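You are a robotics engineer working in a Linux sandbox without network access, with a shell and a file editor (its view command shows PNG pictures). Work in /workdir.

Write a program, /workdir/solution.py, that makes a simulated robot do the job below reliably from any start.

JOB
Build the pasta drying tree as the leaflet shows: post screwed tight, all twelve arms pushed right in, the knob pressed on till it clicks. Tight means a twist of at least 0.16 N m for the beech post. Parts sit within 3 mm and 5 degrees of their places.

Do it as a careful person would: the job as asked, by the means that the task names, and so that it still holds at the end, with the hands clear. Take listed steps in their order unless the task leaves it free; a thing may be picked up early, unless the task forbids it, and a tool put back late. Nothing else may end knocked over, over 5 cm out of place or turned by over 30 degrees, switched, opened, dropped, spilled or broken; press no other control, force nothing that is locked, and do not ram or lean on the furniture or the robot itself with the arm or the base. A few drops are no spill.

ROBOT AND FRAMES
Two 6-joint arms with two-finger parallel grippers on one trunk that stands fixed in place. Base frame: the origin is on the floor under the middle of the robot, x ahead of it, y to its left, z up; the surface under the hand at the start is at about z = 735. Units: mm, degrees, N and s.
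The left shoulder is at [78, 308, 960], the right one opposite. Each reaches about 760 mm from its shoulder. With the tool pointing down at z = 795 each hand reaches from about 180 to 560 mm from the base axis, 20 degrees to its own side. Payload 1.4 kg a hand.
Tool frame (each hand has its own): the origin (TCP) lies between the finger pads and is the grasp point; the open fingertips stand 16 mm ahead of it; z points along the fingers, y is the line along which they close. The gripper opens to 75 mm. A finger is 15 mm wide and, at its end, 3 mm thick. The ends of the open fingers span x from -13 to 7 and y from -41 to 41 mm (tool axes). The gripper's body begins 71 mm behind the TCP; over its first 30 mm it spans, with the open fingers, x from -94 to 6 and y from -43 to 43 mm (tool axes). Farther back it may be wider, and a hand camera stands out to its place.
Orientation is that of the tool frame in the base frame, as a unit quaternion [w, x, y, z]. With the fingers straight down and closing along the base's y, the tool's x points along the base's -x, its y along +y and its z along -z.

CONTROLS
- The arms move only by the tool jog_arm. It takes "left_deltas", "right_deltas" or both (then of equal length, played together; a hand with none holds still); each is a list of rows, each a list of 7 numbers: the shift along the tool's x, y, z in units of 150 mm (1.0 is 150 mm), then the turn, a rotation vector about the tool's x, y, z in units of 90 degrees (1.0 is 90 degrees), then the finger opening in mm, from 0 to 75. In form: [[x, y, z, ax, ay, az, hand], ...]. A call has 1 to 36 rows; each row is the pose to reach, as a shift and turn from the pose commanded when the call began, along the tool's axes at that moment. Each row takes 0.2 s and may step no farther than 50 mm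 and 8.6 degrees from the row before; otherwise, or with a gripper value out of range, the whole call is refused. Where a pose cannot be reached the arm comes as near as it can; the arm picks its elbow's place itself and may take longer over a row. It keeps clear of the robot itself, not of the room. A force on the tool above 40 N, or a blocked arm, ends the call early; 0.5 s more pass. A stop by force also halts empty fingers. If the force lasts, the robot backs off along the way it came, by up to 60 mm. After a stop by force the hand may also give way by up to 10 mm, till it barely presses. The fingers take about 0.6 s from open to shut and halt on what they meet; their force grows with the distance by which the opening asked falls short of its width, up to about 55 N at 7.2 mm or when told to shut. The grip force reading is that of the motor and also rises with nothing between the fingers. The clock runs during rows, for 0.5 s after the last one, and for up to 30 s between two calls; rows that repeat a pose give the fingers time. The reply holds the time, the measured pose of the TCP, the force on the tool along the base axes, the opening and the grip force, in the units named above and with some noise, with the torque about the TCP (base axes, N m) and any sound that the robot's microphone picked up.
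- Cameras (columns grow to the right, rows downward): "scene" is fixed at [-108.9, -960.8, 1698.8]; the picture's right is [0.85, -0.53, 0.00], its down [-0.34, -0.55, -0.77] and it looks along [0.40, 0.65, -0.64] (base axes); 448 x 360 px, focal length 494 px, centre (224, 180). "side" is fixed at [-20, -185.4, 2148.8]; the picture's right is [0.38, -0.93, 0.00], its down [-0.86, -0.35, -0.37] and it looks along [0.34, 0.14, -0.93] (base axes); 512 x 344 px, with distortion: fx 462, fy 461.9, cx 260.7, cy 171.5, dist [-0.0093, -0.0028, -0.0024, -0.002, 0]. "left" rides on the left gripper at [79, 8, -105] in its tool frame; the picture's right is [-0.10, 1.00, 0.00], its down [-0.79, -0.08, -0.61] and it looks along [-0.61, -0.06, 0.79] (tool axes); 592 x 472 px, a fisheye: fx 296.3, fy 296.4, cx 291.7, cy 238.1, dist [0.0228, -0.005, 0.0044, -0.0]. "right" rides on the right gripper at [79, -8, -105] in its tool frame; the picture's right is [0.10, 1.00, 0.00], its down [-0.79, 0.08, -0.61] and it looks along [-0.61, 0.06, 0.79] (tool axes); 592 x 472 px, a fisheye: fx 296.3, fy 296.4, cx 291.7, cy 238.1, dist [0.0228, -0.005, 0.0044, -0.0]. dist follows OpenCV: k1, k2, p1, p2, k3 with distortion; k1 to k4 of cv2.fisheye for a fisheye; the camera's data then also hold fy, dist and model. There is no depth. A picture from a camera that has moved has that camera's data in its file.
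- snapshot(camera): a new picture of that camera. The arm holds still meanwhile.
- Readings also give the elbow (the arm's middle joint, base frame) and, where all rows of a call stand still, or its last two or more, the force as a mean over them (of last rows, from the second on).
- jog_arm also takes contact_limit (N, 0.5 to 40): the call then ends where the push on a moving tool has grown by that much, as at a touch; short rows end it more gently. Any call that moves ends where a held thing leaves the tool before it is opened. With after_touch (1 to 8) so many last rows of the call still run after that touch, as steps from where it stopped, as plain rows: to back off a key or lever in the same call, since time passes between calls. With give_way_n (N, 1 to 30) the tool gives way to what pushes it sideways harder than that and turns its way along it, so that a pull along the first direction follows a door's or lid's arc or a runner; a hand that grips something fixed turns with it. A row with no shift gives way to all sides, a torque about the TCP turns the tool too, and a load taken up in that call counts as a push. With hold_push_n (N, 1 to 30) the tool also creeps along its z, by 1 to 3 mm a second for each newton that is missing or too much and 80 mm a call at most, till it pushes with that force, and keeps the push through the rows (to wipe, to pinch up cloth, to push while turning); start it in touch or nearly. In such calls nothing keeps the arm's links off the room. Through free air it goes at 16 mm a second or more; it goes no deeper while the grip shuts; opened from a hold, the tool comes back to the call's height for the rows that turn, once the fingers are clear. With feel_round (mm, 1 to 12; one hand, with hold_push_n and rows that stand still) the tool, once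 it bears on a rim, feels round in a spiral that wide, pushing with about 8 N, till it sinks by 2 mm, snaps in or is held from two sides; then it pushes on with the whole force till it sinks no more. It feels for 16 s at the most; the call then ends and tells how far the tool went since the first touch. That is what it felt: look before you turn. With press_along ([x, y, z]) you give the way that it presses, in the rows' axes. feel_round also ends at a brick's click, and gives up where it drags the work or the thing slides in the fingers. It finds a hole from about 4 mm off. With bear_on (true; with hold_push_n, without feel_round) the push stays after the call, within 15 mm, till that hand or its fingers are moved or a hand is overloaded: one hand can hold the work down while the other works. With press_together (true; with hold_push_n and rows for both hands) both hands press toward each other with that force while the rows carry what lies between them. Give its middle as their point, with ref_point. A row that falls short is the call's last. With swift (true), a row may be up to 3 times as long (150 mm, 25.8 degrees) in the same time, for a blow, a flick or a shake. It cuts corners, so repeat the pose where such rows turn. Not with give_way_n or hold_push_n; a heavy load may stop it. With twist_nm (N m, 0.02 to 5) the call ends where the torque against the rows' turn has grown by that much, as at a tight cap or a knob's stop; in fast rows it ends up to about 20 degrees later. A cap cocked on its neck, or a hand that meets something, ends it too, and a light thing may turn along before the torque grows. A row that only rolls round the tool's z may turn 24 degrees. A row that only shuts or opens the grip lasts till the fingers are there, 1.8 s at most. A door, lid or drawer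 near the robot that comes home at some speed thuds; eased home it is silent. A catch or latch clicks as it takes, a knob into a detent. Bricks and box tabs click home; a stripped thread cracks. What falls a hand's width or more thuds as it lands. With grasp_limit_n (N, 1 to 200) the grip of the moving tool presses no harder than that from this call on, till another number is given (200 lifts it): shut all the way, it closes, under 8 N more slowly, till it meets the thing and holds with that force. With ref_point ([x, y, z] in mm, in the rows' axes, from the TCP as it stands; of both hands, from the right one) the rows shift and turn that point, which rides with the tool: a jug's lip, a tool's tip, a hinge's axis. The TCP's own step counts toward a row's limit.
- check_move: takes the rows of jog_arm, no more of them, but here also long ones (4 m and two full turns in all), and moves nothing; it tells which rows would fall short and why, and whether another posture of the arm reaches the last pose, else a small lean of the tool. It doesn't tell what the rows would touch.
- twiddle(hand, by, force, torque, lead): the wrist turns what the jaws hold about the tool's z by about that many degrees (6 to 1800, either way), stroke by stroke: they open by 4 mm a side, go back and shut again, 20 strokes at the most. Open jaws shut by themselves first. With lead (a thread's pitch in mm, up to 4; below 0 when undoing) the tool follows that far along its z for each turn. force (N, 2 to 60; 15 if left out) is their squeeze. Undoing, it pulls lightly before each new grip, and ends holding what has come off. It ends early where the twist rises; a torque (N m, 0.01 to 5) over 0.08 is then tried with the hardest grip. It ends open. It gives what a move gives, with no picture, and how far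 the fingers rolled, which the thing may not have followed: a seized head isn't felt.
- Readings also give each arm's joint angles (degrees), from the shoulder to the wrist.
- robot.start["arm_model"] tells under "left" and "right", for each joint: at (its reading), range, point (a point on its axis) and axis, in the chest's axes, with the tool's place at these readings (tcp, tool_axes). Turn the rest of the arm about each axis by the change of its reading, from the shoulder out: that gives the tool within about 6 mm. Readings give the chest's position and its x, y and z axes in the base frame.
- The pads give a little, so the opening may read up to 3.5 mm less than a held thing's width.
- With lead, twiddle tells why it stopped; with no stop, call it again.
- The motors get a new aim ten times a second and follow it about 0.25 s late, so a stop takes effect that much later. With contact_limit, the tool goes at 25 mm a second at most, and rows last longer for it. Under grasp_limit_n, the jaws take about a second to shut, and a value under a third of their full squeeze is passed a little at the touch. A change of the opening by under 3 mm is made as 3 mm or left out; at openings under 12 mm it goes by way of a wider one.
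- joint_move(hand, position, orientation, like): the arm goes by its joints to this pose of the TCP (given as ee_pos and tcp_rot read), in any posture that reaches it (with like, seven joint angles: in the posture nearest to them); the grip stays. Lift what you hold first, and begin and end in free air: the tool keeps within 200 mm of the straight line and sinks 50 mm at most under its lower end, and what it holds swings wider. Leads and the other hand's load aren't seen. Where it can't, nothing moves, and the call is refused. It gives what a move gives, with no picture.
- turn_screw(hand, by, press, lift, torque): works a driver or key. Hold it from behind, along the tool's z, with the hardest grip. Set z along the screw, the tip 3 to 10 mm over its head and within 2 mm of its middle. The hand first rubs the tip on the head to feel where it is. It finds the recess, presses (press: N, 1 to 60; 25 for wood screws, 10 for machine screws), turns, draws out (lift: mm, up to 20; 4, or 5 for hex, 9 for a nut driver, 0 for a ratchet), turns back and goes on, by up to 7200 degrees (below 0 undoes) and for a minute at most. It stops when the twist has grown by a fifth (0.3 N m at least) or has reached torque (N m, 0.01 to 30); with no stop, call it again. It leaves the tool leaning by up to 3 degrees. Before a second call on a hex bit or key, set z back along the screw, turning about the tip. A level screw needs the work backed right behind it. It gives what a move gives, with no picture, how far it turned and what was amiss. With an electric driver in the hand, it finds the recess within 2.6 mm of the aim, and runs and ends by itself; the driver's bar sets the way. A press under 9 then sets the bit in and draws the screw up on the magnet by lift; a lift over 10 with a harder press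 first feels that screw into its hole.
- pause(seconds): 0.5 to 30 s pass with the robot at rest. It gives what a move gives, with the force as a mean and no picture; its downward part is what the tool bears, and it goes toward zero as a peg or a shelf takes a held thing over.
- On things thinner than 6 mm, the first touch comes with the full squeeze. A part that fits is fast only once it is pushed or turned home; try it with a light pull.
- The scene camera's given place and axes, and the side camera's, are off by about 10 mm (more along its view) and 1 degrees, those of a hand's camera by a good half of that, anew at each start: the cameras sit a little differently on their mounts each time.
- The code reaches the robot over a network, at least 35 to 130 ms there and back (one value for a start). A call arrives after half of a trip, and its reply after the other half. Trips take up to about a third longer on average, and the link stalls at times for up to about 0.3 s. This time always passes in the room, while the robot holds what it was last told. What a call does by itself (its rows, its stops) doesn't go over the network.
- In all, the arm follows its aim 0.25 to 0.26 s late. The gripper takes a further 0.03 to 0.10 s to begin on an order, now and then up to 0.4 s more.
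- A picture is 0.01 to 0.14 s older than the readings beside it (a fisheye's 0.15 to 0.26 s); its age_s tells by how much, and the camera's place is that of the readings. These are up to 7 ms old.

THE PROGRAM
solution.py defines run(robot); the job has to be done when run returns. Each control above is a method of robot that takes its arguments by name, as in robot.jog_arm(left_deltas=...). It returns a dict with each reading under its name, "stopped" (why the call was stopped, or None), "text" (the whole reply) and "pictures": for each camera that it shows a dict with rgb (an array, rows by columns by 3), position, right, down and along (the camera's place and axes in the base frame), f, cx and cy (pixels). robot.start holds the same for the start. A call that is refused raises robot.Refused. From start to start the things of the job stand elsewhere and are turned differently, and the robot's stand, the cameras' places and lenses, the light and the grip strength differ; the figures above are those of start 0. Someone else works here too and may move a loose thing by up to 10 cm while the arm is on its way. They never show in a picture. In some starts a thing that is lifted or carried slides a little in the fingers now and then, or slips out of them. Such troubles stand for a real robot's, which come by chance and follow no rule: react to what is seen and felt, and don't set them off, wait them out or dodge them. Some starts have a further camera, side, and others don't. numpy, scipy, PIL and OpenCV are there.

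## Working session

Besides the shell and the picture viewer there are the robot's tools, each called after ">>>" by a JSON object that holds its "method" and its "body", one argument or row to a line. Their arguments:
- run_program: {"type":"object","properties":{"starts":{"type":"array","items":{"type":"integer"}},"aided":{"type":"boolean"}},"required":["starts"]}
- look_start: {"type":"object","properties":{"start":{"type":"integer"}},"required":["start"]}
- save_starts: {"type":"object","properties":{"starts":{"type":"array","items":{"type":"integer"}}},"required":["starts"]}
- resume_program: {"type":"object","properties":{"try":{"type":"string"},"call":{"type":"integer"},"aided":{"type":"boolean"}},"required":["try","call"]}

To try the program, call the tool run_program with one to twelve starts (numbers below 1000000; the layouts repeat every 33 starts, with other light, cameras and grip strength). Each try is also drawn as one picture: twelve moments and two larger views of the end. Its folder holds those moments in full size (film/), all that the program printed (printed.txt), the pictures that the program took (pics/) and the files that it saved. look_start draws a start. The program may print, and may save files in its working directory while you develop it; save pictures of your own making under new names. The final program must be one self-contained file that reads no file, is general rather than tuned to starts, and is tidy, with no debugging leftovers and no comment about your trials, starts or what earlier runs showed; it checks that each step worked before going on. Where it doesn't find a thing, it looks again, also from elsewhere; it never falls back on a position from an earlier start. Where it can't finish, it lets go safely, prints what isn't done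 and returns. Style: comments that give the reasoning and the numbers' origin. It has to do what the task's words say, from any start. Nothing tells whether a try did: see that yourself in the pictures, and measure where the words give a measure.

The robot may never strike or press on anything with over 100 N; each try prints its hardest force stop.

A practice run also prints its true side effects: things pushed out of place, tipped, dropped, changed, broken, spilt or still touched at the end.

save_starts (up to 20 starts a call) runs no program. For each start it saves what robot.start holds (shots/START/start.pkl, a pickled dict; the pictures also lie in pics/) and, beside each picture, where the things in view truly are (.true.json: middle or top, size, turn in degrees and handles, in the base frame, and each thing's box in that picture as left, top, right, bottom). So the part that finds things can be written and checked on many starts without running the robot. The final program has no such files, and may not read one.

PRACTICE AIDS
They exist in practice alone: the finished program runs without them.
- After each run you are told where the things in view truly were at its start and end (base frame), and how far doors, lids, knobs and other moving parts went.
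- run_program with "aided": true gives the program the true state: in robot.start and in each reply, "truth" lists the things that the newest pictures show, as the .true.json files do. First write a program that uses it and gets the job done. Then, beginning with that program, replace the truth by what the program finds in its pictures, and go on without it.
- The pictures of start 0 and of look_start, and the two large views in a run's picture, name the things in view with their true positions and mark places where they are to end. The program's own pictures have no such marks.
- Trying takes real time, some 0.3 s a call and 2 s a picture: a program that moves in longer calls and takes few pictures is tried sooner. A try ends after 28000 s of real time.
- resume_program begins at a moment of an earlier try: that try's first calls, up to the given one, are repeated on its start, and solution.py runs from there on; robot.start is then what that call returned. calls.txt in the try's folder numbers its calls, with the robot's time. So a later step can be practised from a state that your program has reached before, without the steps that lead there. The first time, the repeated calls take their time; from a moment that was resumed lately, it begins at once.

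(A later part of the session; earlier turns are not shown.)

```bash
cd /workdir && python3 - <<'E'
import json
for l in open('runs/021_start29/calls.jsonl'):
    d=json.loads(l)
    if d['n'] in (27,46): print(d['n'], d['r']['text'][:900]); print()
E
W=190 ./lg.sh 021_start29 60 90 'see . (rack|dowel|fingers|post|foot)' | head -40; python3 t_draw.py 021_start29 26 45; grep -n -i "force stop\|hardest" -r runs/021_start29/*.txt | head
```

```text
27 time_s: 44.5
left_ee_pos: [258.1, 439.1, 1040.3]
left_tcp_rot: [0.043, -0.298, 0.954, 0.012]
left_force: [0.7, 0.2, -0.5]
left_wrist_torque: [-0.03, -0.04, -0.01]
left_gripper_width: 48.4
left_grasp_force: 0.0
left_joint angles: [-35.1, -0.2, 0.0, 90.3, 84.8, 89.9, -0.4]
left_elbow: [75.7, 311.1, 1223.9]
right_ee_pos: [360.6, -172.7, 759.7]
right_tcp_rot: [-0.271, 0.663, 0.65, 0.253]
right_force: [-0.5, -0.3, 1.6]
right_wrist_torque: [-0.13, -0.04, -0.08]
right_gripper_width: 49.9
right_grasp_force: 0.1
right_joint angles: [-3.6, 43.4, 0.0, 125.1, 16.3, 46.7, 85.6]
right_elbow: [261.1, -313.0, 1151.9]
right joints allow a turn about the tool's z of: [30.0, -210.0]
chest position: [-0.1, 0.0, 960.2]
chest axes: [[1.0, 0.0, 0.0], [0.0, 1.0, 0.0], [0.0, 0.0, 1.0]]
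stops so far: 1, the hardest at 40 N
stopped in row 7 (right hand): the force on the tool passed its limit at 40 N (the readings

46 time_s: 70.5
left_ee_pos: [259.2, 439.4, 1040.9]
left_tcp_rot: [0.043, -0.294, 0.955, 0.011]
left_force: [0.6, -0.7, -0.4]
left_wrist_torque: [0.0, -0.01, -0.01]
left_gripper_width: 75.0
left_grasp_force: 0.1
left_joint angles: [-35.1, 0.2, 0.0, 89.8, 84.9, 89.6, -0.8]
left_elbow: [77.0, 312.0, 1223.9]
right_ee_pos: [361.3, -172.5, 759.5]
right_tcp_rot: [-0.272, 0.658, 0.656, 0.25]
right_force: [-0.9, -0.1, 0.8]
right_wrist_torque: [-0.15, 0.01, 0.05]
right_gripper_width: 49.9
right_grasp_force: 0.0
right_joint angles: [-3.5, 43.8, 0.0, 123.9, 17.8, 47.0, 84.4]
right_elbow: [262.0, -311.9, 1151.1]
right joints allow a turn about the tool's z of: [30.0, -210.0]
chest position: [-0.1, 0.0, 960.2]
chest axes: [[1.0, 0.0, 0.0], [0.0, 1.0, 0.0], [0.0, 0.0, 1.0]]
stops so far: 2, the hardest at 40 N
stopped in row 8 (right hand): the force on the tool passed its limit at 40 N (the readings are

[60] see l knob n=24 share=0.90 m=0 res=0.29 [0.26 1.29 -0.19 -0.42 -0.02 0.35 -0.01] off [0.8 1.2 -1.1]
[60] see r knob n=29 share=0.93 m=1 res=0.11 [-0.57 -1.43 -0.47 0.15 0.01 0.5 -0.01] off [0.6 -0.1 -1.6]
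[60] see l knob n=18 share=0.92 m=2 res=0.30 [-0.26 -0.85 0.77 0.04 0.02 0.09 -0.09] off [0.5 -0.2 -0.8]
[60] see r knob n=38 share=0.91 m=1 res=0.09 [0.01 0.14 0.06 -0.36 -0.02 -0.62 0.08] off [0.3 0.4 -1.]
[60] see r knob n=21 share=0.93 m=0 res=0.13 [-0.3 -0.03 0.06 -0.04 0. -0.17 -0.03] off [-0.1 0.1 -1.]
[60] review [('foot', ([0.96, 1. , 1. , 0.94, 1. , 0.89, 1.])), ('post', ([0.96, 0.82, 0.97, 0.95, 0.87, 0.92, 0.72])), ('knob', ([0.9 , 0.93, 0.92, 0.91, 0.93])), ('dowel', ([1. , 1. , 0.93
[60] spot [390. -50. 735.] 15.03 224.73 15.0
[60] CHECKPOINT erect_post0
[60] plan knob 53.23 ('right', ([380., 240., 735.]), ([-0.01, 0.67, -0.74]), ([0.63, 0.37, -0.68]))
[61] play l rows=11 t=89.7 at [256.2 438.9 1039.6] lag [-1.9 -0. -0.3 -0.1 0.2 0.9] F [0.2 -0.7 -0.6] w 75.0 
[62] play r rows=13 t=92.9 at [364.2 -216.4 810.9] lag [0.4 1.9 0. 0.4 0. -0.6] F [-0.1 0. 1.4] w 49.9 
[63] play r rows=3 t=94.1 at [358.5 -206.6 795.9] lag [0.9 1.1 1. 0.7 0. -0.3] F [-1.5 0.8 0.4] w 49.9 
[64] see r knob n=71 share=0.92 m=2 res=0.15 [0.66 -0.02 1.42 0.29 -0.08 -0.03 -0.02] off [1. 0.2 -0.2]
[65] play r rows=8 t=96.4 at [359.5 -170.6 756.6] lag [-0.8 5.1 -3.6 0.8 0. 0.2] F [-6.3 -12.4 25.8] w 49.6 
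[66] play r rows=3 t=97.6 at [360. -170.7 757.9] lag [-0.4 0.1 0.3 0. -0.2 -0.] F [-1.1 -1.8 4.7] w 49.9 
[67] play r rows=2 t=99.3 at [360.1 -170.7 757.7] lag [-0.6 0.1 0.5 0.1 0.2 0.] F [1.7 -1.3 3.8] w 29.8 {'grasp_limit_n': 200} 
[68] play r rows=5 t=100.8 at [359.9 -170.9 801.4] lag [-0.4 0.3 1.7 0.1 0.3 0.] F [1.9 0.3 -1.6] w 29.8 
[69] TRUTH marbl[558,-99,752,-110,0] beech[518,119,763,79,93] red t[360,-154,794,79,88]
[69] see r knob n=85 share=0.82 m=10 res=0.34 [-0.59 1.5 -1.04 -1.41 -0.02 0.51 0.01] held off [0.3 -0.9 -1.3]
[69] see r knob n=84 share=0.81 m=8 res=0.26 [-0.58 1.48 -1.67 -2.82 -0.02 0.65 -0.] held off [0.3 -0.9 -1.4]
[69] see r knob n=83 share=0.81 m=8 res=0.29 [-0.61 1.48 -1.67 -2.91 -0.01 0.68 -0.01] held off [0.3 -0.9 -1.3]
[70] play r rows=14 t=104.4 at [371.2 236.2 808.2] lag [2.2 -0. 0.5 -0.1 -0.4 -0.1] F [-1.8 -4.8 0.8] w 29.8 
[71] play r rows=6 t=106.2 at [372.5 236.5 773.9] lag [2.7 -0.3 -0.4 -0. -0.6 -0.2] F [-0.4 1.5 -0.3] w 29.8 
[72] play r rows=9 t=108.7 at [334.5 210.9 812.] lag [0.9 3.3 3.5 0.6 -0.3 -0.2] F [1.9 4.1 -1.] w 47.9 
[73] TRUTH marbl[558,-99,752,-110,0] beech[518,119,763,79,93] red t[379,240,757,-150,0]
[73] see r knob n=62 share=0.92 m=1 res=0.21 [-2.78 -0.24 -1. -0.19 -0.39 0.07 -0.09] off [-1.9 -0.2 -0.5]
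[73] post plan 40 None
[73] plan post 102.87 ('left', ([360. , 5. , 756.5]), ([0.22, 0.04, -0.97]), ([0.08, -0.26, -0.96]))
[74] play r rows=15 t=113.3 at [255.2 -444.5 1041.3] lag [-0.6 2.1 -0.2 0.5 0.1 0.2] F [1.8 -1. 1.4] w 47.9 
[75] play l rows=10 t=115.9 at [501.8 116.2 825.5] lag [2.2 0.6 -0.2 0.2 -0.1 0.3] F [-4.1 1.1 0.1] w 61.9 
[77] play l rows=6 t=118.0 at [514.5 119.5 767.7] lag [1.6 0.6 -0.7 0.1 -0.2 -0.3] F [-3.6 0.7 0.6] w 61.9 
[78] play l rows=2 t=119.1 at [515.1 119.4 767.7] lag [1.1 0.8 -0.7 0. -0.2 -0.2] F [-0.3 0.1 0.6] w 43.6 {'grasp_limit_n': 200} 
[79] play l rows=4 t=120.5 at [515.3 119.8 805.3] lag [0.6 0.4 6. -0. -0.6 -0.2] F [0.5 -0.8 -2.] w 43.6 
[80] TRUTH marbl[558,-99,752,-110,0] beech[518,119,800,79,94] red t[379,240,757,-150,0]
[81] play l rows=9 t=123.0 at [358.3 -118.9 797.2] lag [1.4 1.1 -0.3 -0.2 -0.6 -0.3] F [-2.3 4.2 -1.1] w 43.6 
[82] play l rows=7 t=125.0 at [357.9 -116.3 761.4] lag [3. -0.2 -0.1 -0.1 -0.9 -0.2] F [2.4 -5.5 2.] w 43.6 
[83] play l rows=8 t=127.3 at [352.9 -103.9 818.2] lag [0.4 2.7 1.6 0.1 0.1 -0.2] F [2.5 -3.4 -0.2] w 61.6 
[84] TRUTH marbl[558,-99,752,-110,0] beech[353,-120,757,0,90] red t[379,240,757,-150,0]
[84] post plan 69.97 ('right', (170, 19.0, 110))
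[85] play l rows=13 t=131.0 at [255.7 442.3 1039.7] lag [-1.3 -3.1 0.1 -0.1 0.3 0.6] F [2.2 0.8 1.1] w 61.6 
Trouble: a hand met something on its way to a grasp.
jog_arm vs None at []
```

View /workdir/v/m.png

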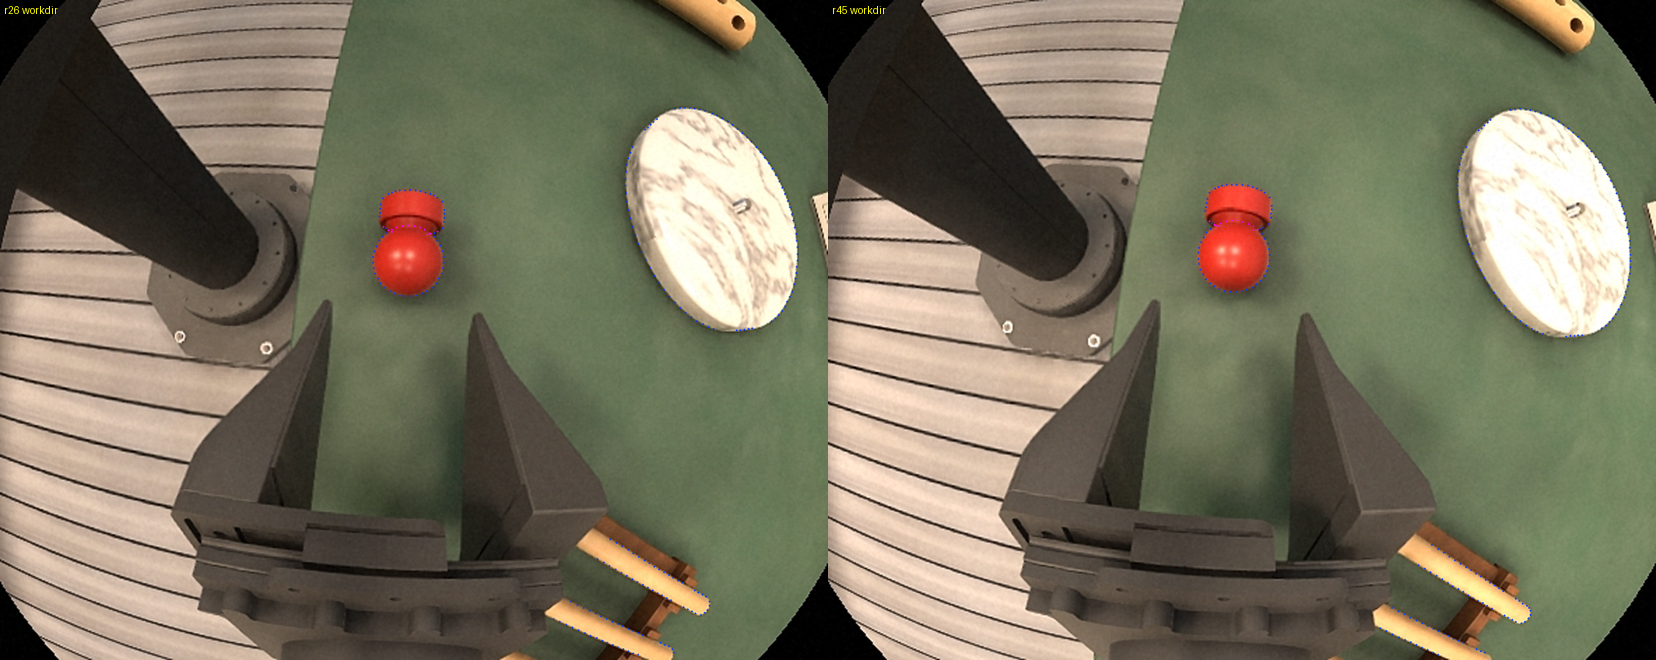

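```bash
cd /workdir && cat replay.py; cat go.py; cat build.py; for d in runs/*/; do n=$(ls $d/pics 2>/dev/null | wc -l); [ $n -gt 0 ] && echo -n "$(basename $d):$n "; done; ls shots | wc -l; df -h . | tail -1
```

```text
"""replay.py rundir [exp=..] [ck=..]: runs the current sources on a try's recorded replies (draws the fits into v/)"""
import sys,json,glob,subprocess,os,numpy as np,cv2
from PIL import Image
def load(d,extra=()):
    f=f'/tmp/dev_sol{os.getpid()}.py'
    subprocess.run(['python3','/workdir/build.py','out='+f,*extra],check=True)
    g={'__name__':'sol'}; exec(compile(open(f).read(),f,'exec'),g); return g
class Done(BaseException): pass
class Fake:
    class Refused(Exception): pass
    def __init__(s,d,first=0,g=None):
        s.G=g
        s.L=[json.loads(l) for l in open(d+'/calls.jsonl')]; s.P={}
        for f in sorted(glob.glob(d+'/pics/*t.json')): s.P.setdefault(tuple(json.load(open(f))['position']),[]).append(f[:-5]+'.png')
        s.start=s.L[0]['r']; s.L=[l for l in s.L[1:] if l['n']>first]
    def __getattr__(s,name):
        if name.startswith('__'): raise AttributeError(name)
        def call(**kw):
            def sig(n,k): return (n,k.get('camera'),sorted(x for x in k if x!='swift'),[round(v[-1][6]/4) for x,v in sorted(k.items()) if 'deltas' in x])
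            size=lambda k:max([len(v) for x,v in k.items() if 'deltas' in x],default=0)
            small=lambda k:0<size(k)<=3 and 'grasp_limit_n' not in k
            same=lambda l:sig(l['name'],l['kw'])==sig(name,kw) and abs(size(l['kw'])-size(kw))<=max(1,size(kw)//3)
            k=0
            while k<min(4,len(s.L)-1) and not same(s.L[k]) and small(s.L[k]['kw']): k+=1
            if not s.L or not same(s.L[k]):
                if small(kw) and s.__dict__.get('last'): s.G['DBG']['n']-=1; return s.last
                if not s.L or s.L[0]['name']!=name or s.L[0]['kw'].get('camera')!=kw.get('camera'): raise Done(f'{name} vs {s.L[0]["name"] if s.L else None} at {s.L and s.L[0]["n"]}')
                k=0
            del s.L[:k]; s.G['DBG']['n']=s.L[0]['n']; r=s.L.pop(0)['r']
            if name=='jog_arm': s.last=r
            for c,p in r.get('pictures',{}).items():
                fs=s.P[tuple(p['position'])]; p['rgb']=np.array(Image.open(fs.pop(0) if len(fs)>1 else fs[0]).convert('RGB'))
            return r
        return call
def drawer(g,tag=''):
    D={}
    def draw(v,t,uv,fits):
        n=getattr(v,'n',None) or g['DBG']['n']; v.n=n
        if n not in D: D[n]=cv2.resize(v.rgb.astype(np.uint8),None,fx=2,fy=2,interpolation=cv2.INTER_CUBIC)
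        for q,f in zip(uv,fits): cv2.circle(D[n],tuple((q*2+.5).round().astype(int)),1,(0,60,255) if f else (255,0,255),-1)
    g['DBG']['draw']=draw
    return lambda:[Image.fromarray(im).save(f'/workdir/v/r{tag}{n}.png') for n,im in D.items()]
if __name__=='__main__':
    d=os.path.abspath(glob.glob(sys.argv[1])[0]); g=load(d,sys.argv[2:]); os.makedirs('/tmp/rp',exist_ok=True); os.chdir('/tmp/rp'); save=drawer(g)
    try: g['run'](Fake(d,g.get('FIRST_CALL',0),g))
    except Done as e: print('replay ended:',e)
    save()
def experiment(job):
    fails = 0
    while job.steps_left() and fails < 4:
        if not job.attempt(job.next_step):
            fails += 1; job.attempt(job.recover, job.survey)
    job.attempt(lambda: job.recover(giving_up=True))
"""build.py [final] [exp=file.py] [ck=path.bin] [out=path]"""
import sys,re,base64,glob
a=dict(x.split('=') if '=' in x else (x,1) for x in sys.argv[1:])
P=[open(f).read() for f in sorted(glob.glob('/workdir/src/p[0-9]_*.py'))]
if 'final' in a:
    s=''.join(l for l in ''.join(P).splitlines(True) if not l.rstrip().endswith('#D'))
else:
    s=P[0]+open('/workdir/src/dev_head.py').read()+''.join(P[1:])
    if 'exp' in a: s+='\n'+open(a['exp']).read()
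    if 'ck' in a:
        f=glob.glob(a['ck'])[0]; n=int(f.split('ck_')[-1].split('_')[0]); s+=f'\nSTATE="{base64.b64encode(open(f,"rb").read()).decode()}"\nFIRST_CALL={n}\n'; print(f,n)
    s+=open('/workdir/src/dev_tail.py').read()
compile(s,'solution.py','exec'); open(a.get('out','/workdir/solution.py'),'w').write(s)
016_start11:254 016_start12:236 016_start2:342 016_start3:254 016_start4:460 016_start9:224 017_start13:644 017_start19:254 017_start2:398 017_start26:432 017_start4:280 017_start7:318 018_start13:288 018_start17:298 018_start27:238 018_start28:334 018_start5:246 018_start8:66 019_start17:186 020_start16:232 020_start17:218 020_start18:226 020_start20:238 020_start25:380 020_start27:232 020_start30:324 020_start34:220 020_start41:484 020_start43:258 020_start55:224 020_start56:266 021_start21:274 021_start24:228 021_start25:236 021_start29:262 021_start31:228 021_start35:222 021_start36:258 021_start38:236 021_start40:270 021_start47:254 021_start48:112 021_start65:240 33
/dev/vda        252G  5.3G   76G   7% /
```

```bash
cd /workdir && cat > t_flip.py <<'E'
"""t_flip.py runs..: at each knob sighting (lying), shares of the held pose and of the end-for-end one"""
import sys,os,glob,numpy as np,replay
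for d in sys.argv[1:]:
    d=os.path.abspath(d); g={'__name__':'sol'}; 
    g=replay.load(d)
    os.makedirs('/tmp/rp',exist_ok=True); os.chdir('/tmp/rp')
    Job=g['Job']; out=[]
    def shares(job,views,pose):
        knob=job.knob; keep=(job.P.copy(),knob.pose,knob.freedom)
        job.put(knob,pose,[3,3,0.7,1,1,8]); r=[]
        for v in views:
            f=job.match(v,knob)
            if f: r.append(f.share)
        job.P,knob.pose,knob.freedom=keep
        return np.array(r)
    def both(job,views,tag):
        p=job.knob.pose
        if p is None or p[2,2]>.7: return
        way=g['unit'](p[:3,2]*[1,1,0]); sink=1/29
        w2=g['unit'](-way+sink*g['Z']); mid=g['carry'](p,22.5*g['Z'])
        flip=g['along'](w2,np.r_[mid[:2],750]+22.5*way)
        a,b=shares(job,views,p),shares(job,views,flip)
        out.append(f"{tag}[{g['DBG']['n']}] {a.mean():.2f}/{b.mean():.2f}")
    old=Job.find_knob
    def fk(job,views):
        r=old(job,views); both(job,views,'S'); return r
    Job.find_knob=fk
    oc=Job.check
    def ck(job,arm,thing,c):
        view,fits=job.look(arm,*job.scene(thing))
        if thing is job.knob and (fits[0] or 0)>.5: both(job,[view],'C')
        if (fits[0] or 0)<.5: raise g['Mishap']('x')
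    Job.check=ck
    F=replay.Fake(d,0,g); F.L=[l for l in F.L if l['n']<=48]
    import io,contextlib
    try:
        with contextlib.redirect_stdout(io.StringIO()): g['run'](F)
    except replay.Done as e: pass
    print(os.path.basename(d),*out,flush=True); os.chdir('/workdir')
E
time (ls -d runs/021* runs/020* | xargs -P2 -n12 python3 t_flip.py)
```

```text
020_start16 S[12] 0.86/0.67 C[15] 0.91/0.24
021_start21 S[12] 0.93/0.58 C[15] 0.89/0.57 C[23] 0.83/0.57 C[25] 0.86/0.75 S[43] 0.93/0.55 C[46] 0.89/0.26
020_start17 S[12] 0.91/0.76 C[15] 0.86/0.74
021_start24 S[12] 0.87/0.57 C[15] 0.86/0.58 C[23] 0.88/0.63 C[25] 0.86/0.84
020_start18 S[12] 0.88/0.56 C[15] 0.94/0.48 C[24] 0.93/0.47 C[27] 0.92/0.39
021_start25 S[12] 0.86/0.57 C[15] 0.95/0.59 C[23] 0.93/0.46 C[26] 0.84/0.63
020_start20 S[12] 0.87/0.53 C[15] 0.94/0.31 C[23] 0.92/0.28 C[26] 0.87/0.37
021_start29 S[12] 0.90/0.57 C[15] 0.85/0.66 C[23] 0.80/0.54 C[26] 0.91/0.29 C[45] 0.92/0.29
020_start25 S[12] 0.89/0.59 C[15] 0.95/0.46 C[23] 0.95/0.49 C[26] 0.82/0.64
021_start31
020_start27 S[12] 0.89/0.80 C[15] 0.94/0.26 C[24] 0.89/0.32 C[26] 0.87/0.70
021_start35
020_start30 S[12] 0.89/0.82 C[15] 0.86/0.78
021_start36 S[12] 0.95/0.72 C[15] 0.89/0.26 C[24] 0.82/0.23 C[26] 0.91/0.38
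020_start34 S[12] 0.91/0.74 C[15] 0.86/0.73
021_start38
020_start41 S[12] 0.90/0.72 S[29] 0.89/0.76 C[32] 0.89/0.68 C[41] 0.94/0.66 C[44] 0.90/0.35
021_start40 S[12] 0.90/0.69 C[15] 0.88/0.22 C[24] 0.91/0.31 C[26] 0.88/0.38
020_start43 S[12] 0.91/0.69 C[15] 0.90/0.33
021_start47 S[12] 0.92/0.74 C[15] 0.88/0.31 C[25] 0.89/0.24 C[28] 0.89/0.41
020_start55 S[12] 0.90/0.67 C[15] 0.90/0.20 C[25] 0.84/0.26 C[27] 0.90/0.30
021_start48 S[12] 0.91/0.73 S[28] 0.85/0.91 C[31] 0.72/0.81
020_start56 S[12] 0.87/0.51 C[15] 0.91/0.40
021_start65 S[12] 0.88/0.72 C[15] 0.94/0.31 C[24] 0.94/0.32 C[28] 0.87/0.60
real	3m12.012s
user	5m54.082s
sys	0m10.648s
```

```bash
cd /workdir && python3 pic.py 021_start48 24 41 44 45 >/dev/null; grep TRUTH runs/021_start48/dbg.txt | cut -c1-140 | sed 's/marbl.*red/red/' | head -20; python3 - <<'E'
import json
for l in open('/workdir/runs/021_start48/calls.jsonl'):
    d=json.loads(l)
    if d['n'] in (36,41,44):
        th=d['r']['truth']; th=th['things'] if isinstance(th,dict) else th
        print([t for t in th if 'knob' in t['name']])
E
```

```text
[2] TRUTH red t[556,-155,751,-142,88]
[15] TRUTH red t[632,-125,751,74,88]
[36] TRUTH red t[629,-127,787,75,88]
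[41] TRUTH red t[442,-525,726,14,177]
[44] TRUTH red t[606,-507,726,8,175]
[45] TRUTH red t[613,-506,726,8,175]
[47] TRUTH red t[698,-504,726,5,177]
[48] TRUTH red t[702,-504,726,5,175]
[50] TRUTH red t[795,-507,726,1,177]
[51] TRUTH red t[798,-507,726,1,176]
[53] TRUTH red t[890,-516,726,-2,177]
[54] TRUTH red t[894,-517,726,-2,175]
[58] TRUTH red t[1005,-528,729,-19,178]
[59] TRUTH red t[1002,-528,726,-19,178]
[61] TRUTH red t[1024,-534,747,-11,153]
[62] TRUTH red t[1022,-534,746,-10,155]
[64] TRUTH red t[1024,-535,746,-10,153]
[65] TRUTH red t[1024,-535,747,-10,152]
[67] TRUTH red t[1023,-536,756,-22,114]
[68] TRUTH red t[1025,-536,757,-22,114]
[{'name': 'red top knob', 'centre': [629.0, -127.0, 787.0], 'size': [32.0, 32.0, 45.0], 'yaw': 75.0, 'tilt': 88, 'foot_top_z': [768.0, 807.0]}]
[{'name': 'red top knob', 'centre': [442.0, -525.0, 726.0], 'size': [32.0, 32.0, 45.0], 'yaw': 14.0, 'tilt': 177, 'foot_top_z': [703.0, 749.0]}]
[{'name': 'red top knob', 'centre': [606.0, -507.0, 726.0], 'size': [32.0, 32.0, 45.0], 'yaw': 8.0, 'tilt': 175, 'foot_top_z': [702.0, 750.0]}]
```

View /workdir/v/m.png

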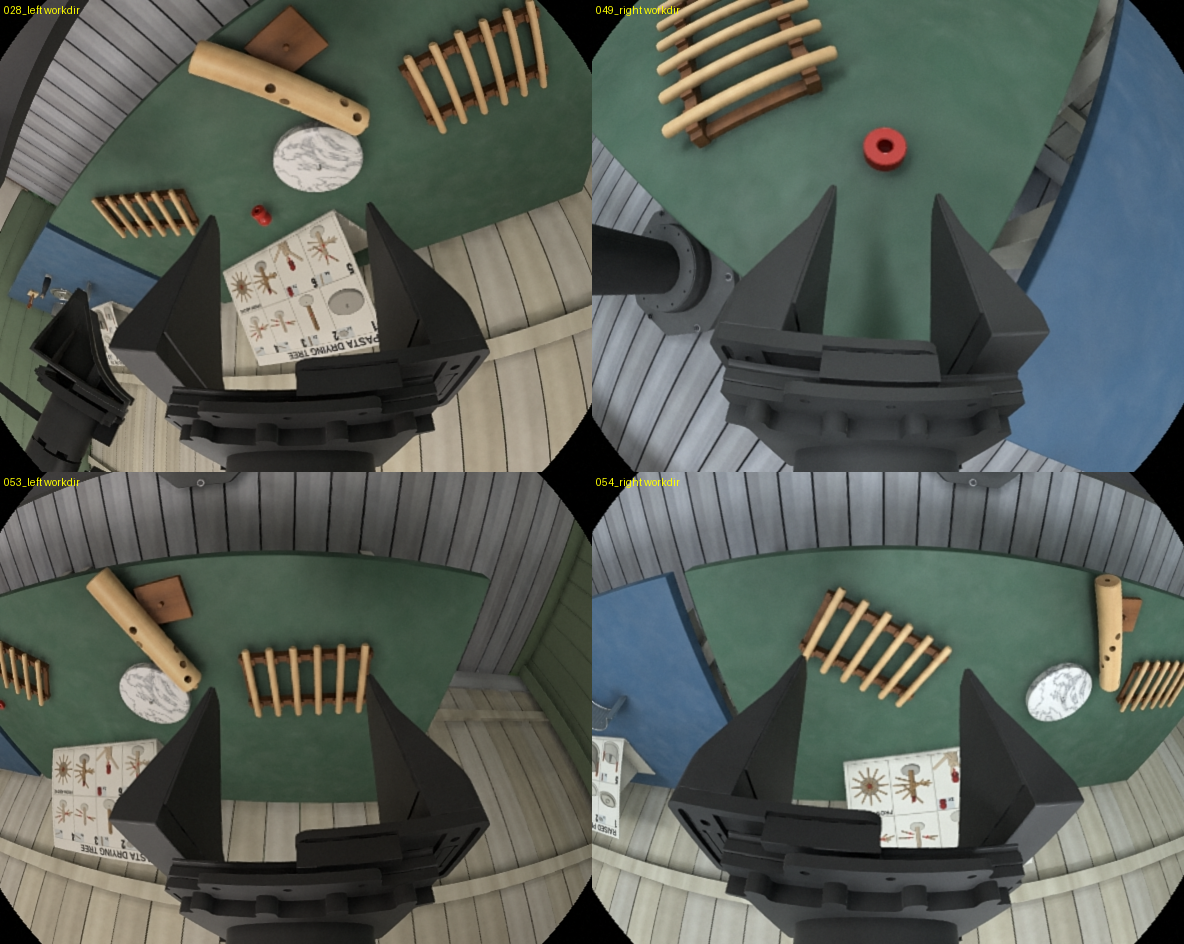

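```bash
cd /workdir && python3 - <<'E'
from sub import sub
sub(4,'''        """Looks at a thing and its surroundings; it has to be where it is thought to be."""
        if (self.look(arm, *self.scene(thing))[1][0] or 0) < 0.5:
            raise Mishap(f"the {thing.name} {complaint}")
''','''        """Looks at a thing and its surroundings; it has to be where it is thought to be."""
        view, fits = self.look(arm, *self.scene(thing))
        if (fits[0] or 0) < 0.5 or self.lies_reversed(thing, [view], 0.05):
            raise Mishap(f"the {thing.name} {complaint}")

    def lies_reversed(self, thing, views, margin):
        """A lying knob's outline is much the same end for end. If that fits better, its pose is turned round."""
        if thing.name != "knob" or thing.pose[2, 2] > 0.7:
            return False
        before, shares = (self.P.copy(), thing.pose), []
        for pose in (thing.pose, swung(thing.pose, carry(thing.pose, (BALL_Z + BALL_R) / 2 * Z), 180 * Z)):
            self.put(thing, pose, [4, 4, 1, 2, 2, 10])
            fits = [self.match(view, thing) for view in views]
            shares.append(np.mean([fit.share for fit in fits if fit] or [0]))
        dbg("knob ends", np.array(shares))  #D
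        if shares[1] > shares[0] + margin:
            return True
        self.P, thing.pose = before
        return False
''')
sub(5,'''for v in views)), spread)
            if self.review''','''for v in views)), spread)
            self.lies_reversed(thing, views, 0)
            if self.review''')
E
cat > t_flip.py <<'E'
"""t_flip.py runs..: replays the start of each run; prints the knob-ends comparisons"""
import sys,os,re,numpy as np,replay,io,contextlib
for d in sys.argv[1:]:
    d=os.path.abspath(d); g=replay.load(d); w=f'/tmp/rp{os.getpid()}'
    os.makedirs(w,exist_ok=True); os.chdir(w)
    F=replay.Fake(d,0,g); F.L=[l for l in F.L if l['n']<=33]
    try:
        with contextlib.redirect_stdout(io.StringIO()): g['run'](F)
    except replay.Done as e: pass
    print(os.path.basename(d),*[re.sub(r'knob ends |\s+(?=\])','',l.strip()) for l in open('dbg.txt') if 'knob ends' in l],flush=True); os.chdir('/workdir')
E
time (ls -d runs/021* runs/020* runs/01[678]* | xargs -P2 -n21 python3 t_flip.py)
```

```text
016_start11 [12] [0.92 0.72] [15] [0.85 0.7]
020_start20 [12] [0.87 0.47] [15] [0.94 0.31] [23] [0.92 0.38] [26] [0.87 0.3]
016_start12 [12] [0.88 0.45] [15] [0.92 0.54] [25] [0.96 0.44] [27] [0.81 0.7]
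020_start25 [12] [0.88 0.59] [15] [0.95 0.55] [23] [0.95 0.48] [26] [0.86 0.83]
020_start27 [12] [0.89 0.78] [15] [0.94 0.32] [24] [0.9  0.37] [26] [0.87 0.82]
016_start2
020_start30 [12] [0.89 0.82] [15] [0.88 0.83]
016_start3 [12] [0.95 0.74] [15] [0.9  0.27] [24] [0.79 0.27] [26] [0.93 0.36]
020_start34 [12] [0.91 0.76] [15] [0.88 0.72]
016_start4 [12] [0.91 0.65] [15] [0.86 0.72] [24] [0.86 0.69] [27] [0.76 0.72]
020_start41 [12] [0.89 0.73] [29] [0.9  0.77] [32] [0.87 0.7]
016_start9 [12] [0.91 0.67] [15] [0.89 0.78]
017_start13 [12] [0.94 0.69] [15] [0.92 0.3]
020_start43 [12] [0.92 0.7] [15] [0.9  0.34]
020_start55 [12] [0.89 0.68] [15] [0.9  0.21] [25] [0.84 0.21] [27] [0.89 0.32]
017_start19 [12] [0.9  0.68] [15] [0.87 0.71]
020_start56 [12] [0.87 0.4] [15] [0.91 0.37]
017_start2
021_start21 [12] [0.94 0.57] [15] [0.89 0.54] [23] [0.81 0.57] [25] [0.86 0.77]
017_start26 [12] [0.92 0.4] [15] [0.94 0.34]
021_start24 [12] [0.9  0.46] [15] [0.85 0.6] [23] [0.88 0.64] [25] [0.84 0.89]
017_start4 [12] [0.92 0.62] [15] [0.84 0.64] [24] [0.89 0.66] [27] [0.79 0.7]
021_start25 [12] [0.88 0.57] [15] [0.95 0.59] [23] [0.93 0.53] [26] [0.8  0.71]
017_start7 [12] [0.91 0.72] [15] [0.88 0.35] [23] [0.9  0.19] [25] [0.91 0.36]
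021_start29 [12] [0.9  0.56] [15] [0.85 0.77] [23] [0.8  0.73] [26] [0.91 0.38]
018_start13 [12] [0.94 0.7] [15] [0.93 0.27]
021_start31
018_start17 [12] [0.92 0.72] [15] [0.84 0.75]
021_start35
018_start27 [12] [0.91 0.8] [15] [0.95 0.29]
021_start36 [12] [0.95 0.7] [15] [0.89 0.33] [24] [0.81 0.23] [26] [0.91 0.5]
018_start28 [12] [0.91 0.52] [15] [0.94 0.28] [23] [0.93 0.28] [26] [0.9  0.34]
021_start38
018_start5
021_start40 [12] [0.91 0.67] [15] [0.84 0.25] [24] [0.91 0.26] [26] [0.89 0.43]
018_start8 [12] [0.92 0.72] [15] [0.86 0.76]
021_start47 [12] [0.92 0.72] [15] [0.88 0.24] [25] [0.89 0.26] [28] [0.89 0.37]
020_start16 [12] [0.85 0.68] [15] [0.91 0.29]
021_start48 [12] [0.91 0.7] [28] [0.85 0.91] [31] [0.77 0.71]
020_start17 [12] [0.91 0.76] [15] [0.86 0.84]
021_start65 [12] [0.89 0.71] [15] [0.94 0.38]
020_start18 [12] [0.89 0.55] [15] [0.94 0.54] [24] [0.93 0.41] [27] [0.92 0.4]
real	4m9.896s
user	7m56.507s
sys	0m11.223s
```

```bash
cd /workdir && python3 - <<'E'
from sub import sub
sub(4,'''        """A lying knob's outline is much the same end for end. If that fits better, its pose is turned round."""''',
'''        """Whether a lying knob fits better end for end; its pose is then turned round.

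        The outline is much the same both ways, so the dark hole in its collar counts too.
        """''')
sub(4,'''        before, shares = (self.P.copy(), thing.pose), []''','''        before, scores = (self.P.copy(), thing.pose), []''')
sub(4,'''            fits = [self.match(view, thing) for view in views]
            shares.append(np.mean([fit.share for fit in fits if fit] or [0]))
        dbg("knob ends", np.array(shares))  #D
        if shares[1] > shares[0] + margin:''','''            fits = [(view, self.match(view, thing)) for view in views]
            scores.append(np.mean([fit.share + knob_hole(view, nudged(pose, fit.twist))
                                   for view, fit in fits if fit] or [0]))
        dbg("knob ends", np.array(scores))  #D
        if scores[1] > scores[0] + margin:''')
sub(2,'''def guess_post(views, known):''','''def knob_hole(view, pose):
    """Above 0 if a knob at this pose shows its dark hole, below 0 if it ought to and does not."""
    camera = view.camera()
    face = carry(pose, np.array([1.5, 10.0])[:, None, None] * heading(np.arange(0, 360, 30)))
    hole, rim = np.median(sample(view.rgb, view.project(camera, face))[..., 0], 1)
    facing = -pose[:3, 2] @ unit(place(camera) - place(pose))
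    dbg("hole", facing, hole, rim, hole / (rim + 1)) if facing > 0.2 else 0  #D
    return ramp(facing, 0.3, 0.6) * np.clip(0.7 - hole / (rim + 1), -0.3, 0.3)


def guess_post(views, known):''')
E
sed -i "s/for l in open('dbg.txt') if 'knob ends' in l\]/for l in open('dbg.txt') if 'knob ends' in l]/" t_flip.py
cat >> t_flip.py <<'E'
    open('/tmp/holes.txt','a').write(''.join(os.path.basename(d)+' '+l for l in open(w+'/dbg.txt') if re.search(r'\] (hole |knob ends)',l)))
E
rm -f /tmp/holes.txt; time (ls -d runs/021* runs/020* runs/01[678]* | xargs -P2 -n21 python3 t_flip.py); grep start48 /tmp/holes.txt | cut -d' ' -f2- | tr '\n' ';'
```

```text
020_start20 [12] [0.87 0.47] [15] [0.94 0.31] [23] [0.93 0.38] [26] [0.87 0.3]
016_start11 [12] [0.94 0.68] [15] [0.85 0.4]
020_start25 [12] [0.88 0.59] [15] [1.06 0.55] [23] [1.11 0.48] [26] [0.86 0.58]
016_start12 [12] [0.88 0.41] [15] [0.92 0.47] [25] [0.96 0.3] [27] [0.81 0.5]
020_start27 [12] [0.88 0.66] [15] [0.94 0.32] [24] [0.9  0.37] [26] [0.87 0.52]
016_start2
020_start30 [12] [0.89 0.69] [15] [0.88 0.53]
016_start3 [12] [0.91 0.67] [15] [0.9  0.27] [24] [0.79 0.27] [26] [0.93 0.36]
020_start34 [12] [1.   0.73] [15] [0.88 0.42]
016_start4 [12] [0.91 0.65] [15] [0.9  0.72] [24] [1.07 0.69] [27] [0.76 0.42]
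020_start41 [12] [0.91 0.73] [29] [0.85 0.77] [32] [0.92 0.7]
016_start9 [12] [0.92 0.63] [15] [0.89 0.48]
017_start13 [12] [0.95 0.69] [15] [0.92 0.3]
020_start43 [12] [0.92 0.7] [15] [0.9  0.34]
020_start55 [12] [0.87 0.55] [15] [0.9  0.21] [25] [0.84 0.21] [27] [0.89 0.32]
017_start19 [12] [0.9  0.61] [15] [0.87 0.41]
020_start56 [12] [0.87 0.37] [15] [0.91 0.32]
017_start2
021_start21 [12] [0.94 0.56] [15] [0.89 0.24] [23] [0.81 0.27] [25] [0.86 0.47]
017_start26 [12] [0.92 0.38] [15] [0.94 0.34]
021_start24 [12] [0.9  0.43] [15] [0.85 0.3] [23] [0.88 0.34] [25] [0.84 0.61]
017_start4 [12] [0.92 0.62] [15] [1.01 0.64] [24] [1.06 0.66] [27] [0.79 0.41]
021_start25 [12] [0.88 0.57] [15] [1.   0.59] [23] [1.1  0.53] [26] [0.8  0.41]
017_start7 [12] [0.89 0.72] [15] [0.88 0.35] [23] [0.9  0.19] [25] [0.91 0.3]
021_start29 [12] [0.92 0.53] [15] [0.96 0.77] [23] [1.05 0.73] [26] [0.91 0.38]
018_start13 [12] [0.97 0.7] [15] [0.93 0.27]
021_start31
018_start17 [12] [0.94 0.68] [15] [0.84 0.45]
021_start35
018_start27 [12] [0.94 0.67] [15] [0.95 0.29]
021_start36 [12] [0.92 0.65] [15] [0.89 0.33] [24] [0.81 0.23] [26] [0.91 0.45]
018_start28 [12] [0.91 0.52] [15] [0.94 0.28] [23] [0.93 0.28] [26] [0.9  0.34]
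021_start38
018_start5
021_start40 [12] [0.87 0.66] [15] [0.84 0.25] [24] [0.91 0.26] [26] [0.89 0.42]
018_start8 [12] [0.9  0.72] [15] [0.86 0.46]
021_start47 [12] [0.95 0.71] [15] [0.88 0.24] [25] [0.89 0.26] [28] [0.89 0.37]
020_start16 [12] [0.88 0.67] [15] [0.91 0.29]
021_start48 [12] [0.89 0.69] [28] [0.85 0.94] [31] [1.07 0.71]
020_start17 [12] [0.97 0.72] [15] [0.86 0.54]
021_start65 [12] [0.86 0.71] [15] [0.94 0.38]
020_start18 [12] [0.89 0.55] [15] [0.99 0.54] [24] [1.01 0.41] [27] [0.92 0.4]
[12] hole 0.31 91.13 101.28 0.89;[12] hole 0.48 84.42 96.52 0.87;[12] hole 0.58 74.3 110.12 0.67;[12] hole 0.36 109.75 111.39 0.98;[12] knob ends [0.89 0.69];[28] hole 0.63 54.74 88.57 0.61;[28] hole 0.49 74.07 96.75 0.76;[28] hole 0.64 56.72 94.29 0.6;[28] hole 0.65 56.0 88.06 0.63;[28] hole 0.39 85.32 104.74 0.81;[28] hole 0.38 76.43 95.61 0.79;[28] knob ends [0.85 0.94];[31] hole 0.93 26.0 64.08 0.4;[31] knob ends [1.07 0.71];
real	4m10.709s
user	8m2.182s
sys	0m10.902s
```

```bash
cd /workdir && python3 - <<'E'
from sub import sub
sub(4,'''self.lies_reversed(thing, [view], 0.05)''','''self.lies_reversed(thing, [view])''')
sub(4,'''def lies_reversed(self, thing, views, margin):''','''def lies_reversed(self, thing, views):''')
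sub(4,'''scores[0] + margin:''','''scores[0]:''')
sub(5,'''self.lies_reversed(thing, views, 0)''','''self.lies_reversed(thing, views)''')
sub(2,'''    dbg("hole", facing, hole, rim, hole / (rim + 1)) if facing > 0.2 else 0  #D
''','')
E
cat > /tmp/t29.py <<'E'
import sys,glob,numpy as np,json
sys.path.insert(0,'/workdir'); import replay
g=replay.load(''); d='/workdir/runs/021_start29'
g['DBG']['robot']=None
job=g['restore'](open(glob.glob(d+'/ck_60_*')[0],'rb').read())
for l in open(d+'/calls.jsonl'):
    c=json.loads(l)
    if c['n'] in (27,46,65,66):
        job.note(c['r']); arm=job.arms[1]; T=arm.tool()
        pts=np.array([[x,y,z] for x in np.linspace(-94,6,11) for y in np.linspace(-43,43,9) for z in np.linspace(-101,-71,4)],float)
        W=g['carry'](T,pts)
        best=min((float((g['to_segment'](W,s.a,s.b)-s.r).min()),i) for i,s in enumerate(job.solids([job.knob],frames=True)))
        s=job.solids([job.knob],frames=True)[best[1]]
        print(c['n'],'model room',job.clearance(arm,arm.q[None],[job.knob],50,False,()).round(1),'box to table',(W[:,2].min()-735).round(1),'box to solid',round(best[0],1),s.colour,s.r,pts[(g['to_segment'](W,s.a,s.b)).argmin()])
E
python3 /tmp/t29.py
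```

```text
27 model room [9.5] box to table 13.1 box to solid 2.5 wood 6.0 [-94.  43. -91.]
46 model room [9.3] box to table 13.3 box to solid 1.0 wood 6.0 [-94.  43. -91.]
65 model room [6.8] box to table 12.1 box to solid 1.3 wood 6.0 [-94.  43. -91.]
66 model room [7.8] box to table 13.3 box to solid 1.8 wood 6.0 [-94.  43. -91.]
```

```bash
cd /workdir && python3 - <<'E'
from sub import sub
sub(3,'''                      + [[-88, y, -77, 8] for y in (-35, 0, 35)]
''','''                      + [[-88, y, z, 8] for y in (-37, 0, 37) for z in (-77, -94)]
''')
E
python3 /tmp/t29.py; time ./hs.sh
```

```text
27 model room [5.7] box to table 13.1 box to solid 2.5 wood 6.0 [-94.  43. -91.]
46 model room [3.8] box to table 13.3 box to solid 1.0 wood 6.0 [-94.  43. -91.]
65 model room [4.7] box to table 12.1 box to solid 1.3 wood 6.0 [-94.  43. -91.]
66 model room [4.7] box to table 13.3 box to solid 1.8 wood 6.0 [-94.  43. -91.]
AttributeError: type object 'V' has no attribute 'camera'

AttributeError: type object 'V' has no attribute 'camera'

times []
real	0m1.243s
user	0m1.942s
sys	0m0.403s
```

```bash
cd /workdir && cat > /tmp/t29b.py <<'E'
import sys,glob,numpy as np,json
sys.path.insert(0,'/workdir'); import replay
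g=replay.load(''); d='/workdir/runs/021_start29'
g['DBG']['robot']=None
job=g['restore'](open(glob.glob(d+'/ck_60_*')[0],'rb').read())
for l in open(d+'/calls.jsonl'):
    c=json.loads(l)
    if c['n'] in (63,65,66):
        job.note(c['r']); arm=job.arms[1]; T=arm.tool()
        F,t=arm.force,arm.torque
        r=np.cross(F,t)/(F@F)*1000
        print(c['n'],F,t,'line of action through',r,'tool axes',T[:3,:3].T@r,'dir',T[:3,:3].T@F/np.linalg.norm(F), 'q',arm.q)
E
python3 /tmp/t29b.py; cat h1.py hh.sh; sed -n 1,80p harness.py
```

```text
63 [-1.5  0.8  0.4] [-0.06 -0.01  0.01] line of action through [ 3.93 -2.95 20.66] tool axes [ 11.47   3.89 -17.44] dir [ 0.51 -0.85  0.15] q [ -9.5   37.55 121.72  31.64  48.59  76.32]
65 [ -6.3 -12.4  25.8] [-3.05 -0.93 -1.14] line of action through [ 44.38 -99.96 -37.2 ] tool axes [-99.8   42.68 -39.55] dir [ 0.28 -0.22 -0.94] q [ -2.81  43.81 124.34  16.5   47.48  85.85]
66 [-1.1 -1.8  4.7] [-0.55 -0.21 -0.24] line of action through [  53.47 -107.35  -28.6 ] tool axes [-99.63  51.65 -51.05] dir [ 0.35 -0.22 -0.91] q [ -2.81  43.65 124.09  17.12  47.54  85.81]
def dry(job):
    while job.steps_left(): job.next_step()
    job.recover(True)
#!/bin/bash
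# hh.sh exp starts...
cd /workdir; e=$1; shift; a=(); b=(); i=0
for s in "$@"; do if ((i++%2)); then b+=($s); else a+=($s); fi; done
export OMP_NUM_THREADS=1 OPENBLAS_NUM_THREADS=1
python3 harness.py exp=$e ${a[@]} > /tmp/h1.txt 2>&1 & python3 harness.py exp=$e ${b[@]} > /tmp/h2.txt 2>&1; wait; cat /tmp/h1.txt /tmp/h2.txt
"""harness.py exp=h.py starts.. : runs the job with perfect arms and no pictures, from recorded surveys (cached) or from the truth"""
from fakebot import *
import traceback,time
from lay import truth
def from_truth(g,s):
    r=Plain(g,'/workdir/runs/011_start9'); g['DBG']['robot']=r; job=g['Job'](r); G=type('G',(),g); Z=G.Z
    for arm in job.arms: arm.told=arm.read=arm.q=G.SURVEY[3].copy()
    T=truth(s); clutter=G.GRID[...,0]<200
    for arm,rack in job.racks.items():
        d=[t for t in T if t['name']=='dowel arm' and t['centre'][1]*arm.side>0]; c=np.array([t['centre'] for t in d]); yaw=d[0]['yaw']; a=g['heading'](yaw+90)
        u=c@a; mid=c.mean(0)+a*((u.min()+u.max())/2-u.mean())
        if len(d)<6: mid=mid+a*arm.side*(190-np.ptp(u))/2
        job.put(rack,g['frame'](g['spin'](2,yaw),mid),g['flat'](1,1))
        for _,p,q,_ in rack.solids_at(rack.pose):
            job.dowels.append(job.add('dowel',G.DOWEL,width=12)); job.put(job.dowels[-1],g['along'](q-p,p,-Z),g['flat'](1,1))
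        rack.solids=[]
    for t in T:
        c=np.array(t['centre'],float); tl=np.radians(t['tilt']); ax=g['heading'](t['yaw']-90)*np.sin(tl)+Z*np.cos(tl)
        if t['name']=='marble foot': job.put(job.foot,g['frame'](p=np.r_[c[:2],735]),np.ones(6))
        if t['name']=='beech post': job.put(job.post,g['along'](ax,c-125*ax),np.ones(6))
        if t['name']=='red top knob': job.put(job.knob,g['along'](ax,c-22.5*ax),np.ones(6))
        if t['name']=='post holder': clutter|=g['norm'](G.GRID[...,:2]-c[:2])<42
    job.leaflet=g['distance_to'](G.GRID[...,0]>710); job.clutter=g['distance_to'](clutter|(G.GRID[...,0]>690)); job.spot=job.work_spot([job.knob,job.post])
    return job
def state(g,s,fresh=False):
    f=f'/tmp/rp/state{s}.bin'; g['DBG']['file']=None
    if not os.path.exists(f):
        D=[d for d in sorted(glob.glob(f'/workdir/runs/0*_start*')) if int(d.split('start')[1])%33==int(s) and os.path.exists(d+'/calls.jsonl') and d[14:17]>='007' and d[14:17]!='012' and len(glob.glob(d+'/pics/*.png'))>=12 and os.path.exists(d+'/dbg.txt') and open(d+'/dbg.txt').read(4).startswith(('[0]','[1]'))]
        if D:
            r=Plain(g,D[-1]); g['DBG']['robot']=r; job=g['Job'](r); job.survey()
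        else: job=from_truth(g,int(s))
        g['DBG']['n']=s; CK(job,'x'); os.rename(f'ck_{s}_x.bin',f)
    g['DBG']['robot']=None
    return g['restore'](open(f,'rb').read())
def perfect(g,job):
    J=g['Job']; job.t=0; job.pics=0; job.robot=type('R',(),dict(snapshot=lambda s,camera:0))()
    where=lambda:[f.name for f in traceback.extract_stack()[-5:-2]]
    def play(self,moves,**o):
        moves={a:r for a,r in moves.items() if r}
        if not moves: return True
        n=max(map(len,moves.values())); self.t+=.2*n+.7
        for arm,rows in moves.items():
            Q=np.array([q for q,_ in rows]); lee=g['leeway'](Q).min(); own=self.own_room(arm,Q,self.hand_balls(arm)).min()
            if lee<0: g['dbg']('WARN leeway',lee,arm.name,where(),Q[g['leeway'](Q).argmin()].round())
            if own<-3: g['dbg']('WARN body',own,arm.name,where())
            arm.told,arm.grip=rows[-1]; arm.read=arm.q=arm.told; arm.width=arm.grip or (43 if 'grasp_limit_n' in o else arm.width); arm.torque=arm.force=np.zeros(3)
            if where()[-1]=='holds' and len(rows)==5: arm.read=arm.q=rows[0][0]
        self.heard+='snap'; self.stopped=None; return True
    def picture(self,arm): self.pics+=1; return type('V',(),dict(arm=arm,q=arm.q))
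    take=J.take
    def take2(self,picks,*a,**k):
        def squeeze(o,**k):
            for arm in o: arm.grip=0; arm.width=picks[arm][0].width-1
        self.squeeze=squeeze; take(self,picks,*a,**k); del self.squeeze
    g['veins']=lambda *a:0; g['has_turned']=lambda *a:True
    def stroke(self,arm,start,angle,shift): J.stroke(self,arm,start,angle*(.5 if self.tight else 1),shift); return .3
    def bear(self,seats,forces):
        J.bear(self,seats,forces)
        for arm,(seat,_) in seats.items(): arm.q=arm.read=arm.told=arm.reading_for(seat)
    def find_holes(self,v): self.tree.holes=list(g['HOLES']); return True
    job.__class__=type('P',(J,),dict(play=play,bear=bear,picture=picture,see=lambda *a,**k:1,take=take2,find_holes=find_holes,stroke=stroke,depth=lambda s,a:19,see_held=lambda *a:True,tip=lambda s,a,d:np.array([0,0,-18]) if where()[-1]=='check_seated' else J.tip(s,a,d)))
if __name__=='__main__':
    A=[a for a in sys.argv[1:] if '=' in a]; g=load(None,A); os.makedirs('/tmp/rp',exist_ok=True); os.chdir('/tmp/rp'); CK=g['checkpoint']; g['checkpoint']=lambda *a:None
    for s in [a for a in sys.argv[1:] if '=' not in a]:
        try:
            job=state(g,s); perfect(g,job); [setattr(r,'frame',g['RACK_RAILS']) for r in job.racks.values()]; job.spot=job.work_spot([job.knob,job.post]); g['DBG']['file']=sys.stdout; g['DBG']['n']=s; t0=time.time()
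            g['dry'](job)
        except Exception as e: print(s,'FAIL',repr(e),[f.name for f in traceback.extract_tb(e.__traceback__)][2:],getattr(job,'level',None) if 'job' in dir() else '') if type(e).__name__=='Mishap' else (traceback.print_exc(-3),sys.exit())
        print(s,'robot s',round(job.t),'pics',job.pics,'cpu',round(time.time()-t0,1),flush=True)
```

```bash
cd /workdir && python3 - <<'E'
from sub import sub
sub(3,'''        low, high = centres.min((0, 1)) - 110, centres.max((0, 1)) + 110
''','''        low, high = centres.min((0, 1)) - 110, centres.max((0, 1)) + 110
        doubt = np.r_[4 * (hand[:, 2] < -70), 0, 0, 0, 0]       # what 2 degrees do to the gripper's body
''')
sub(3,'''                room = np.minimum(room, np.where(np.minimum(side, end) > 0, np.hypot(side, end), np.maximum(side, end)))
            else:
                room = np.minimum(room, norm(off) - r)
''','''                distance = np.where(np.minimum(side, end) > 0, np.hypot(side, end), np.maximum(side, end))
            else:
                distance = norm(off) - r
            room = np.minimum(room, distance - doubt)
''')
s=open('harness.py').read()
s=s.replace("see_held=lambda *a:True,","see_held=lambda *a:True,lies_reversed=lambda *a:False,")
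open('harness.py','w').write(s)
E
python3 /tmp/t29.py; time ./hs.sh; cp /tmp/all.txt /tmp/all_new.txt
```

```text
27 model room [1.7] box to table 13.1 box to solid 2.5 wood 6.0 [-94.  43. -91.]
46 model room [-0.2] box to table 13.3 box to solid 1.0 wood 6.0 [-94.  43. -91.]
65 model room [0.7] box to table 12.1 box to solid 1.3 wood 6.0 [-94.  43. -91.]
66 model room [0.7] box to table 13.3 box to solid 1.8 wood 6.0 [-94.  43. -91.]
3 route(-2, '') 551 pics 120 cpu 11.0
4 route(-4, '') 432 pics 102 cpu 8.5
5 route(-2, '') 427 pics 96 cpu 10.4
6 route(-3, '') 424 pics 100 cpu 8.6
7 route(-2, '') 511 pics 108 cpu 10.0
8 route(-2, '') 456 pics 102 cpu 6.8
9 route(-1, '') 405 pics 90 cpu 7.9
12 route(-5, '') 429 pics 99 cpu 5.1
13 route(-4, '') 423 pics 99 cpu 7.7
14 route(-1, '') 549 pics 120 cpu 10.4
16 route(-3, '') 431 pics 102 cpu 7.7
18 route(-5, '') 404 pics 90 cpu 9.1
21 route(-6, '') 454 pics 102 cpu 9.7
24 route(0, '') 427 pics 99 cpu 10.2
25 route(-5, '') 434 pics 102 cpu 6.0
26 route(-3, '') 553 pics 120 cpu 12.1
28 route(0, '') 479 pics 105 cpu 9.0
29 route(-4, '') 414 pics 93 cpu 7.9
30 route(-5, '') 459 pics 105 cpu 10.7
32 route(-4, '') 440 pics 102 cpu 8.4
times [417, 415, 442, 551, 432, 427, 424, 511, 456, 405, 460, 490, 429, 423, 549, 403, 431, 412, 404, 446, 416, 454, 428, 406, 427, 434, 553, 435, 479, 414, 459, 425, 440]
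real	2m23.535s
user	4m14.682s
sys	0m9.811s
```

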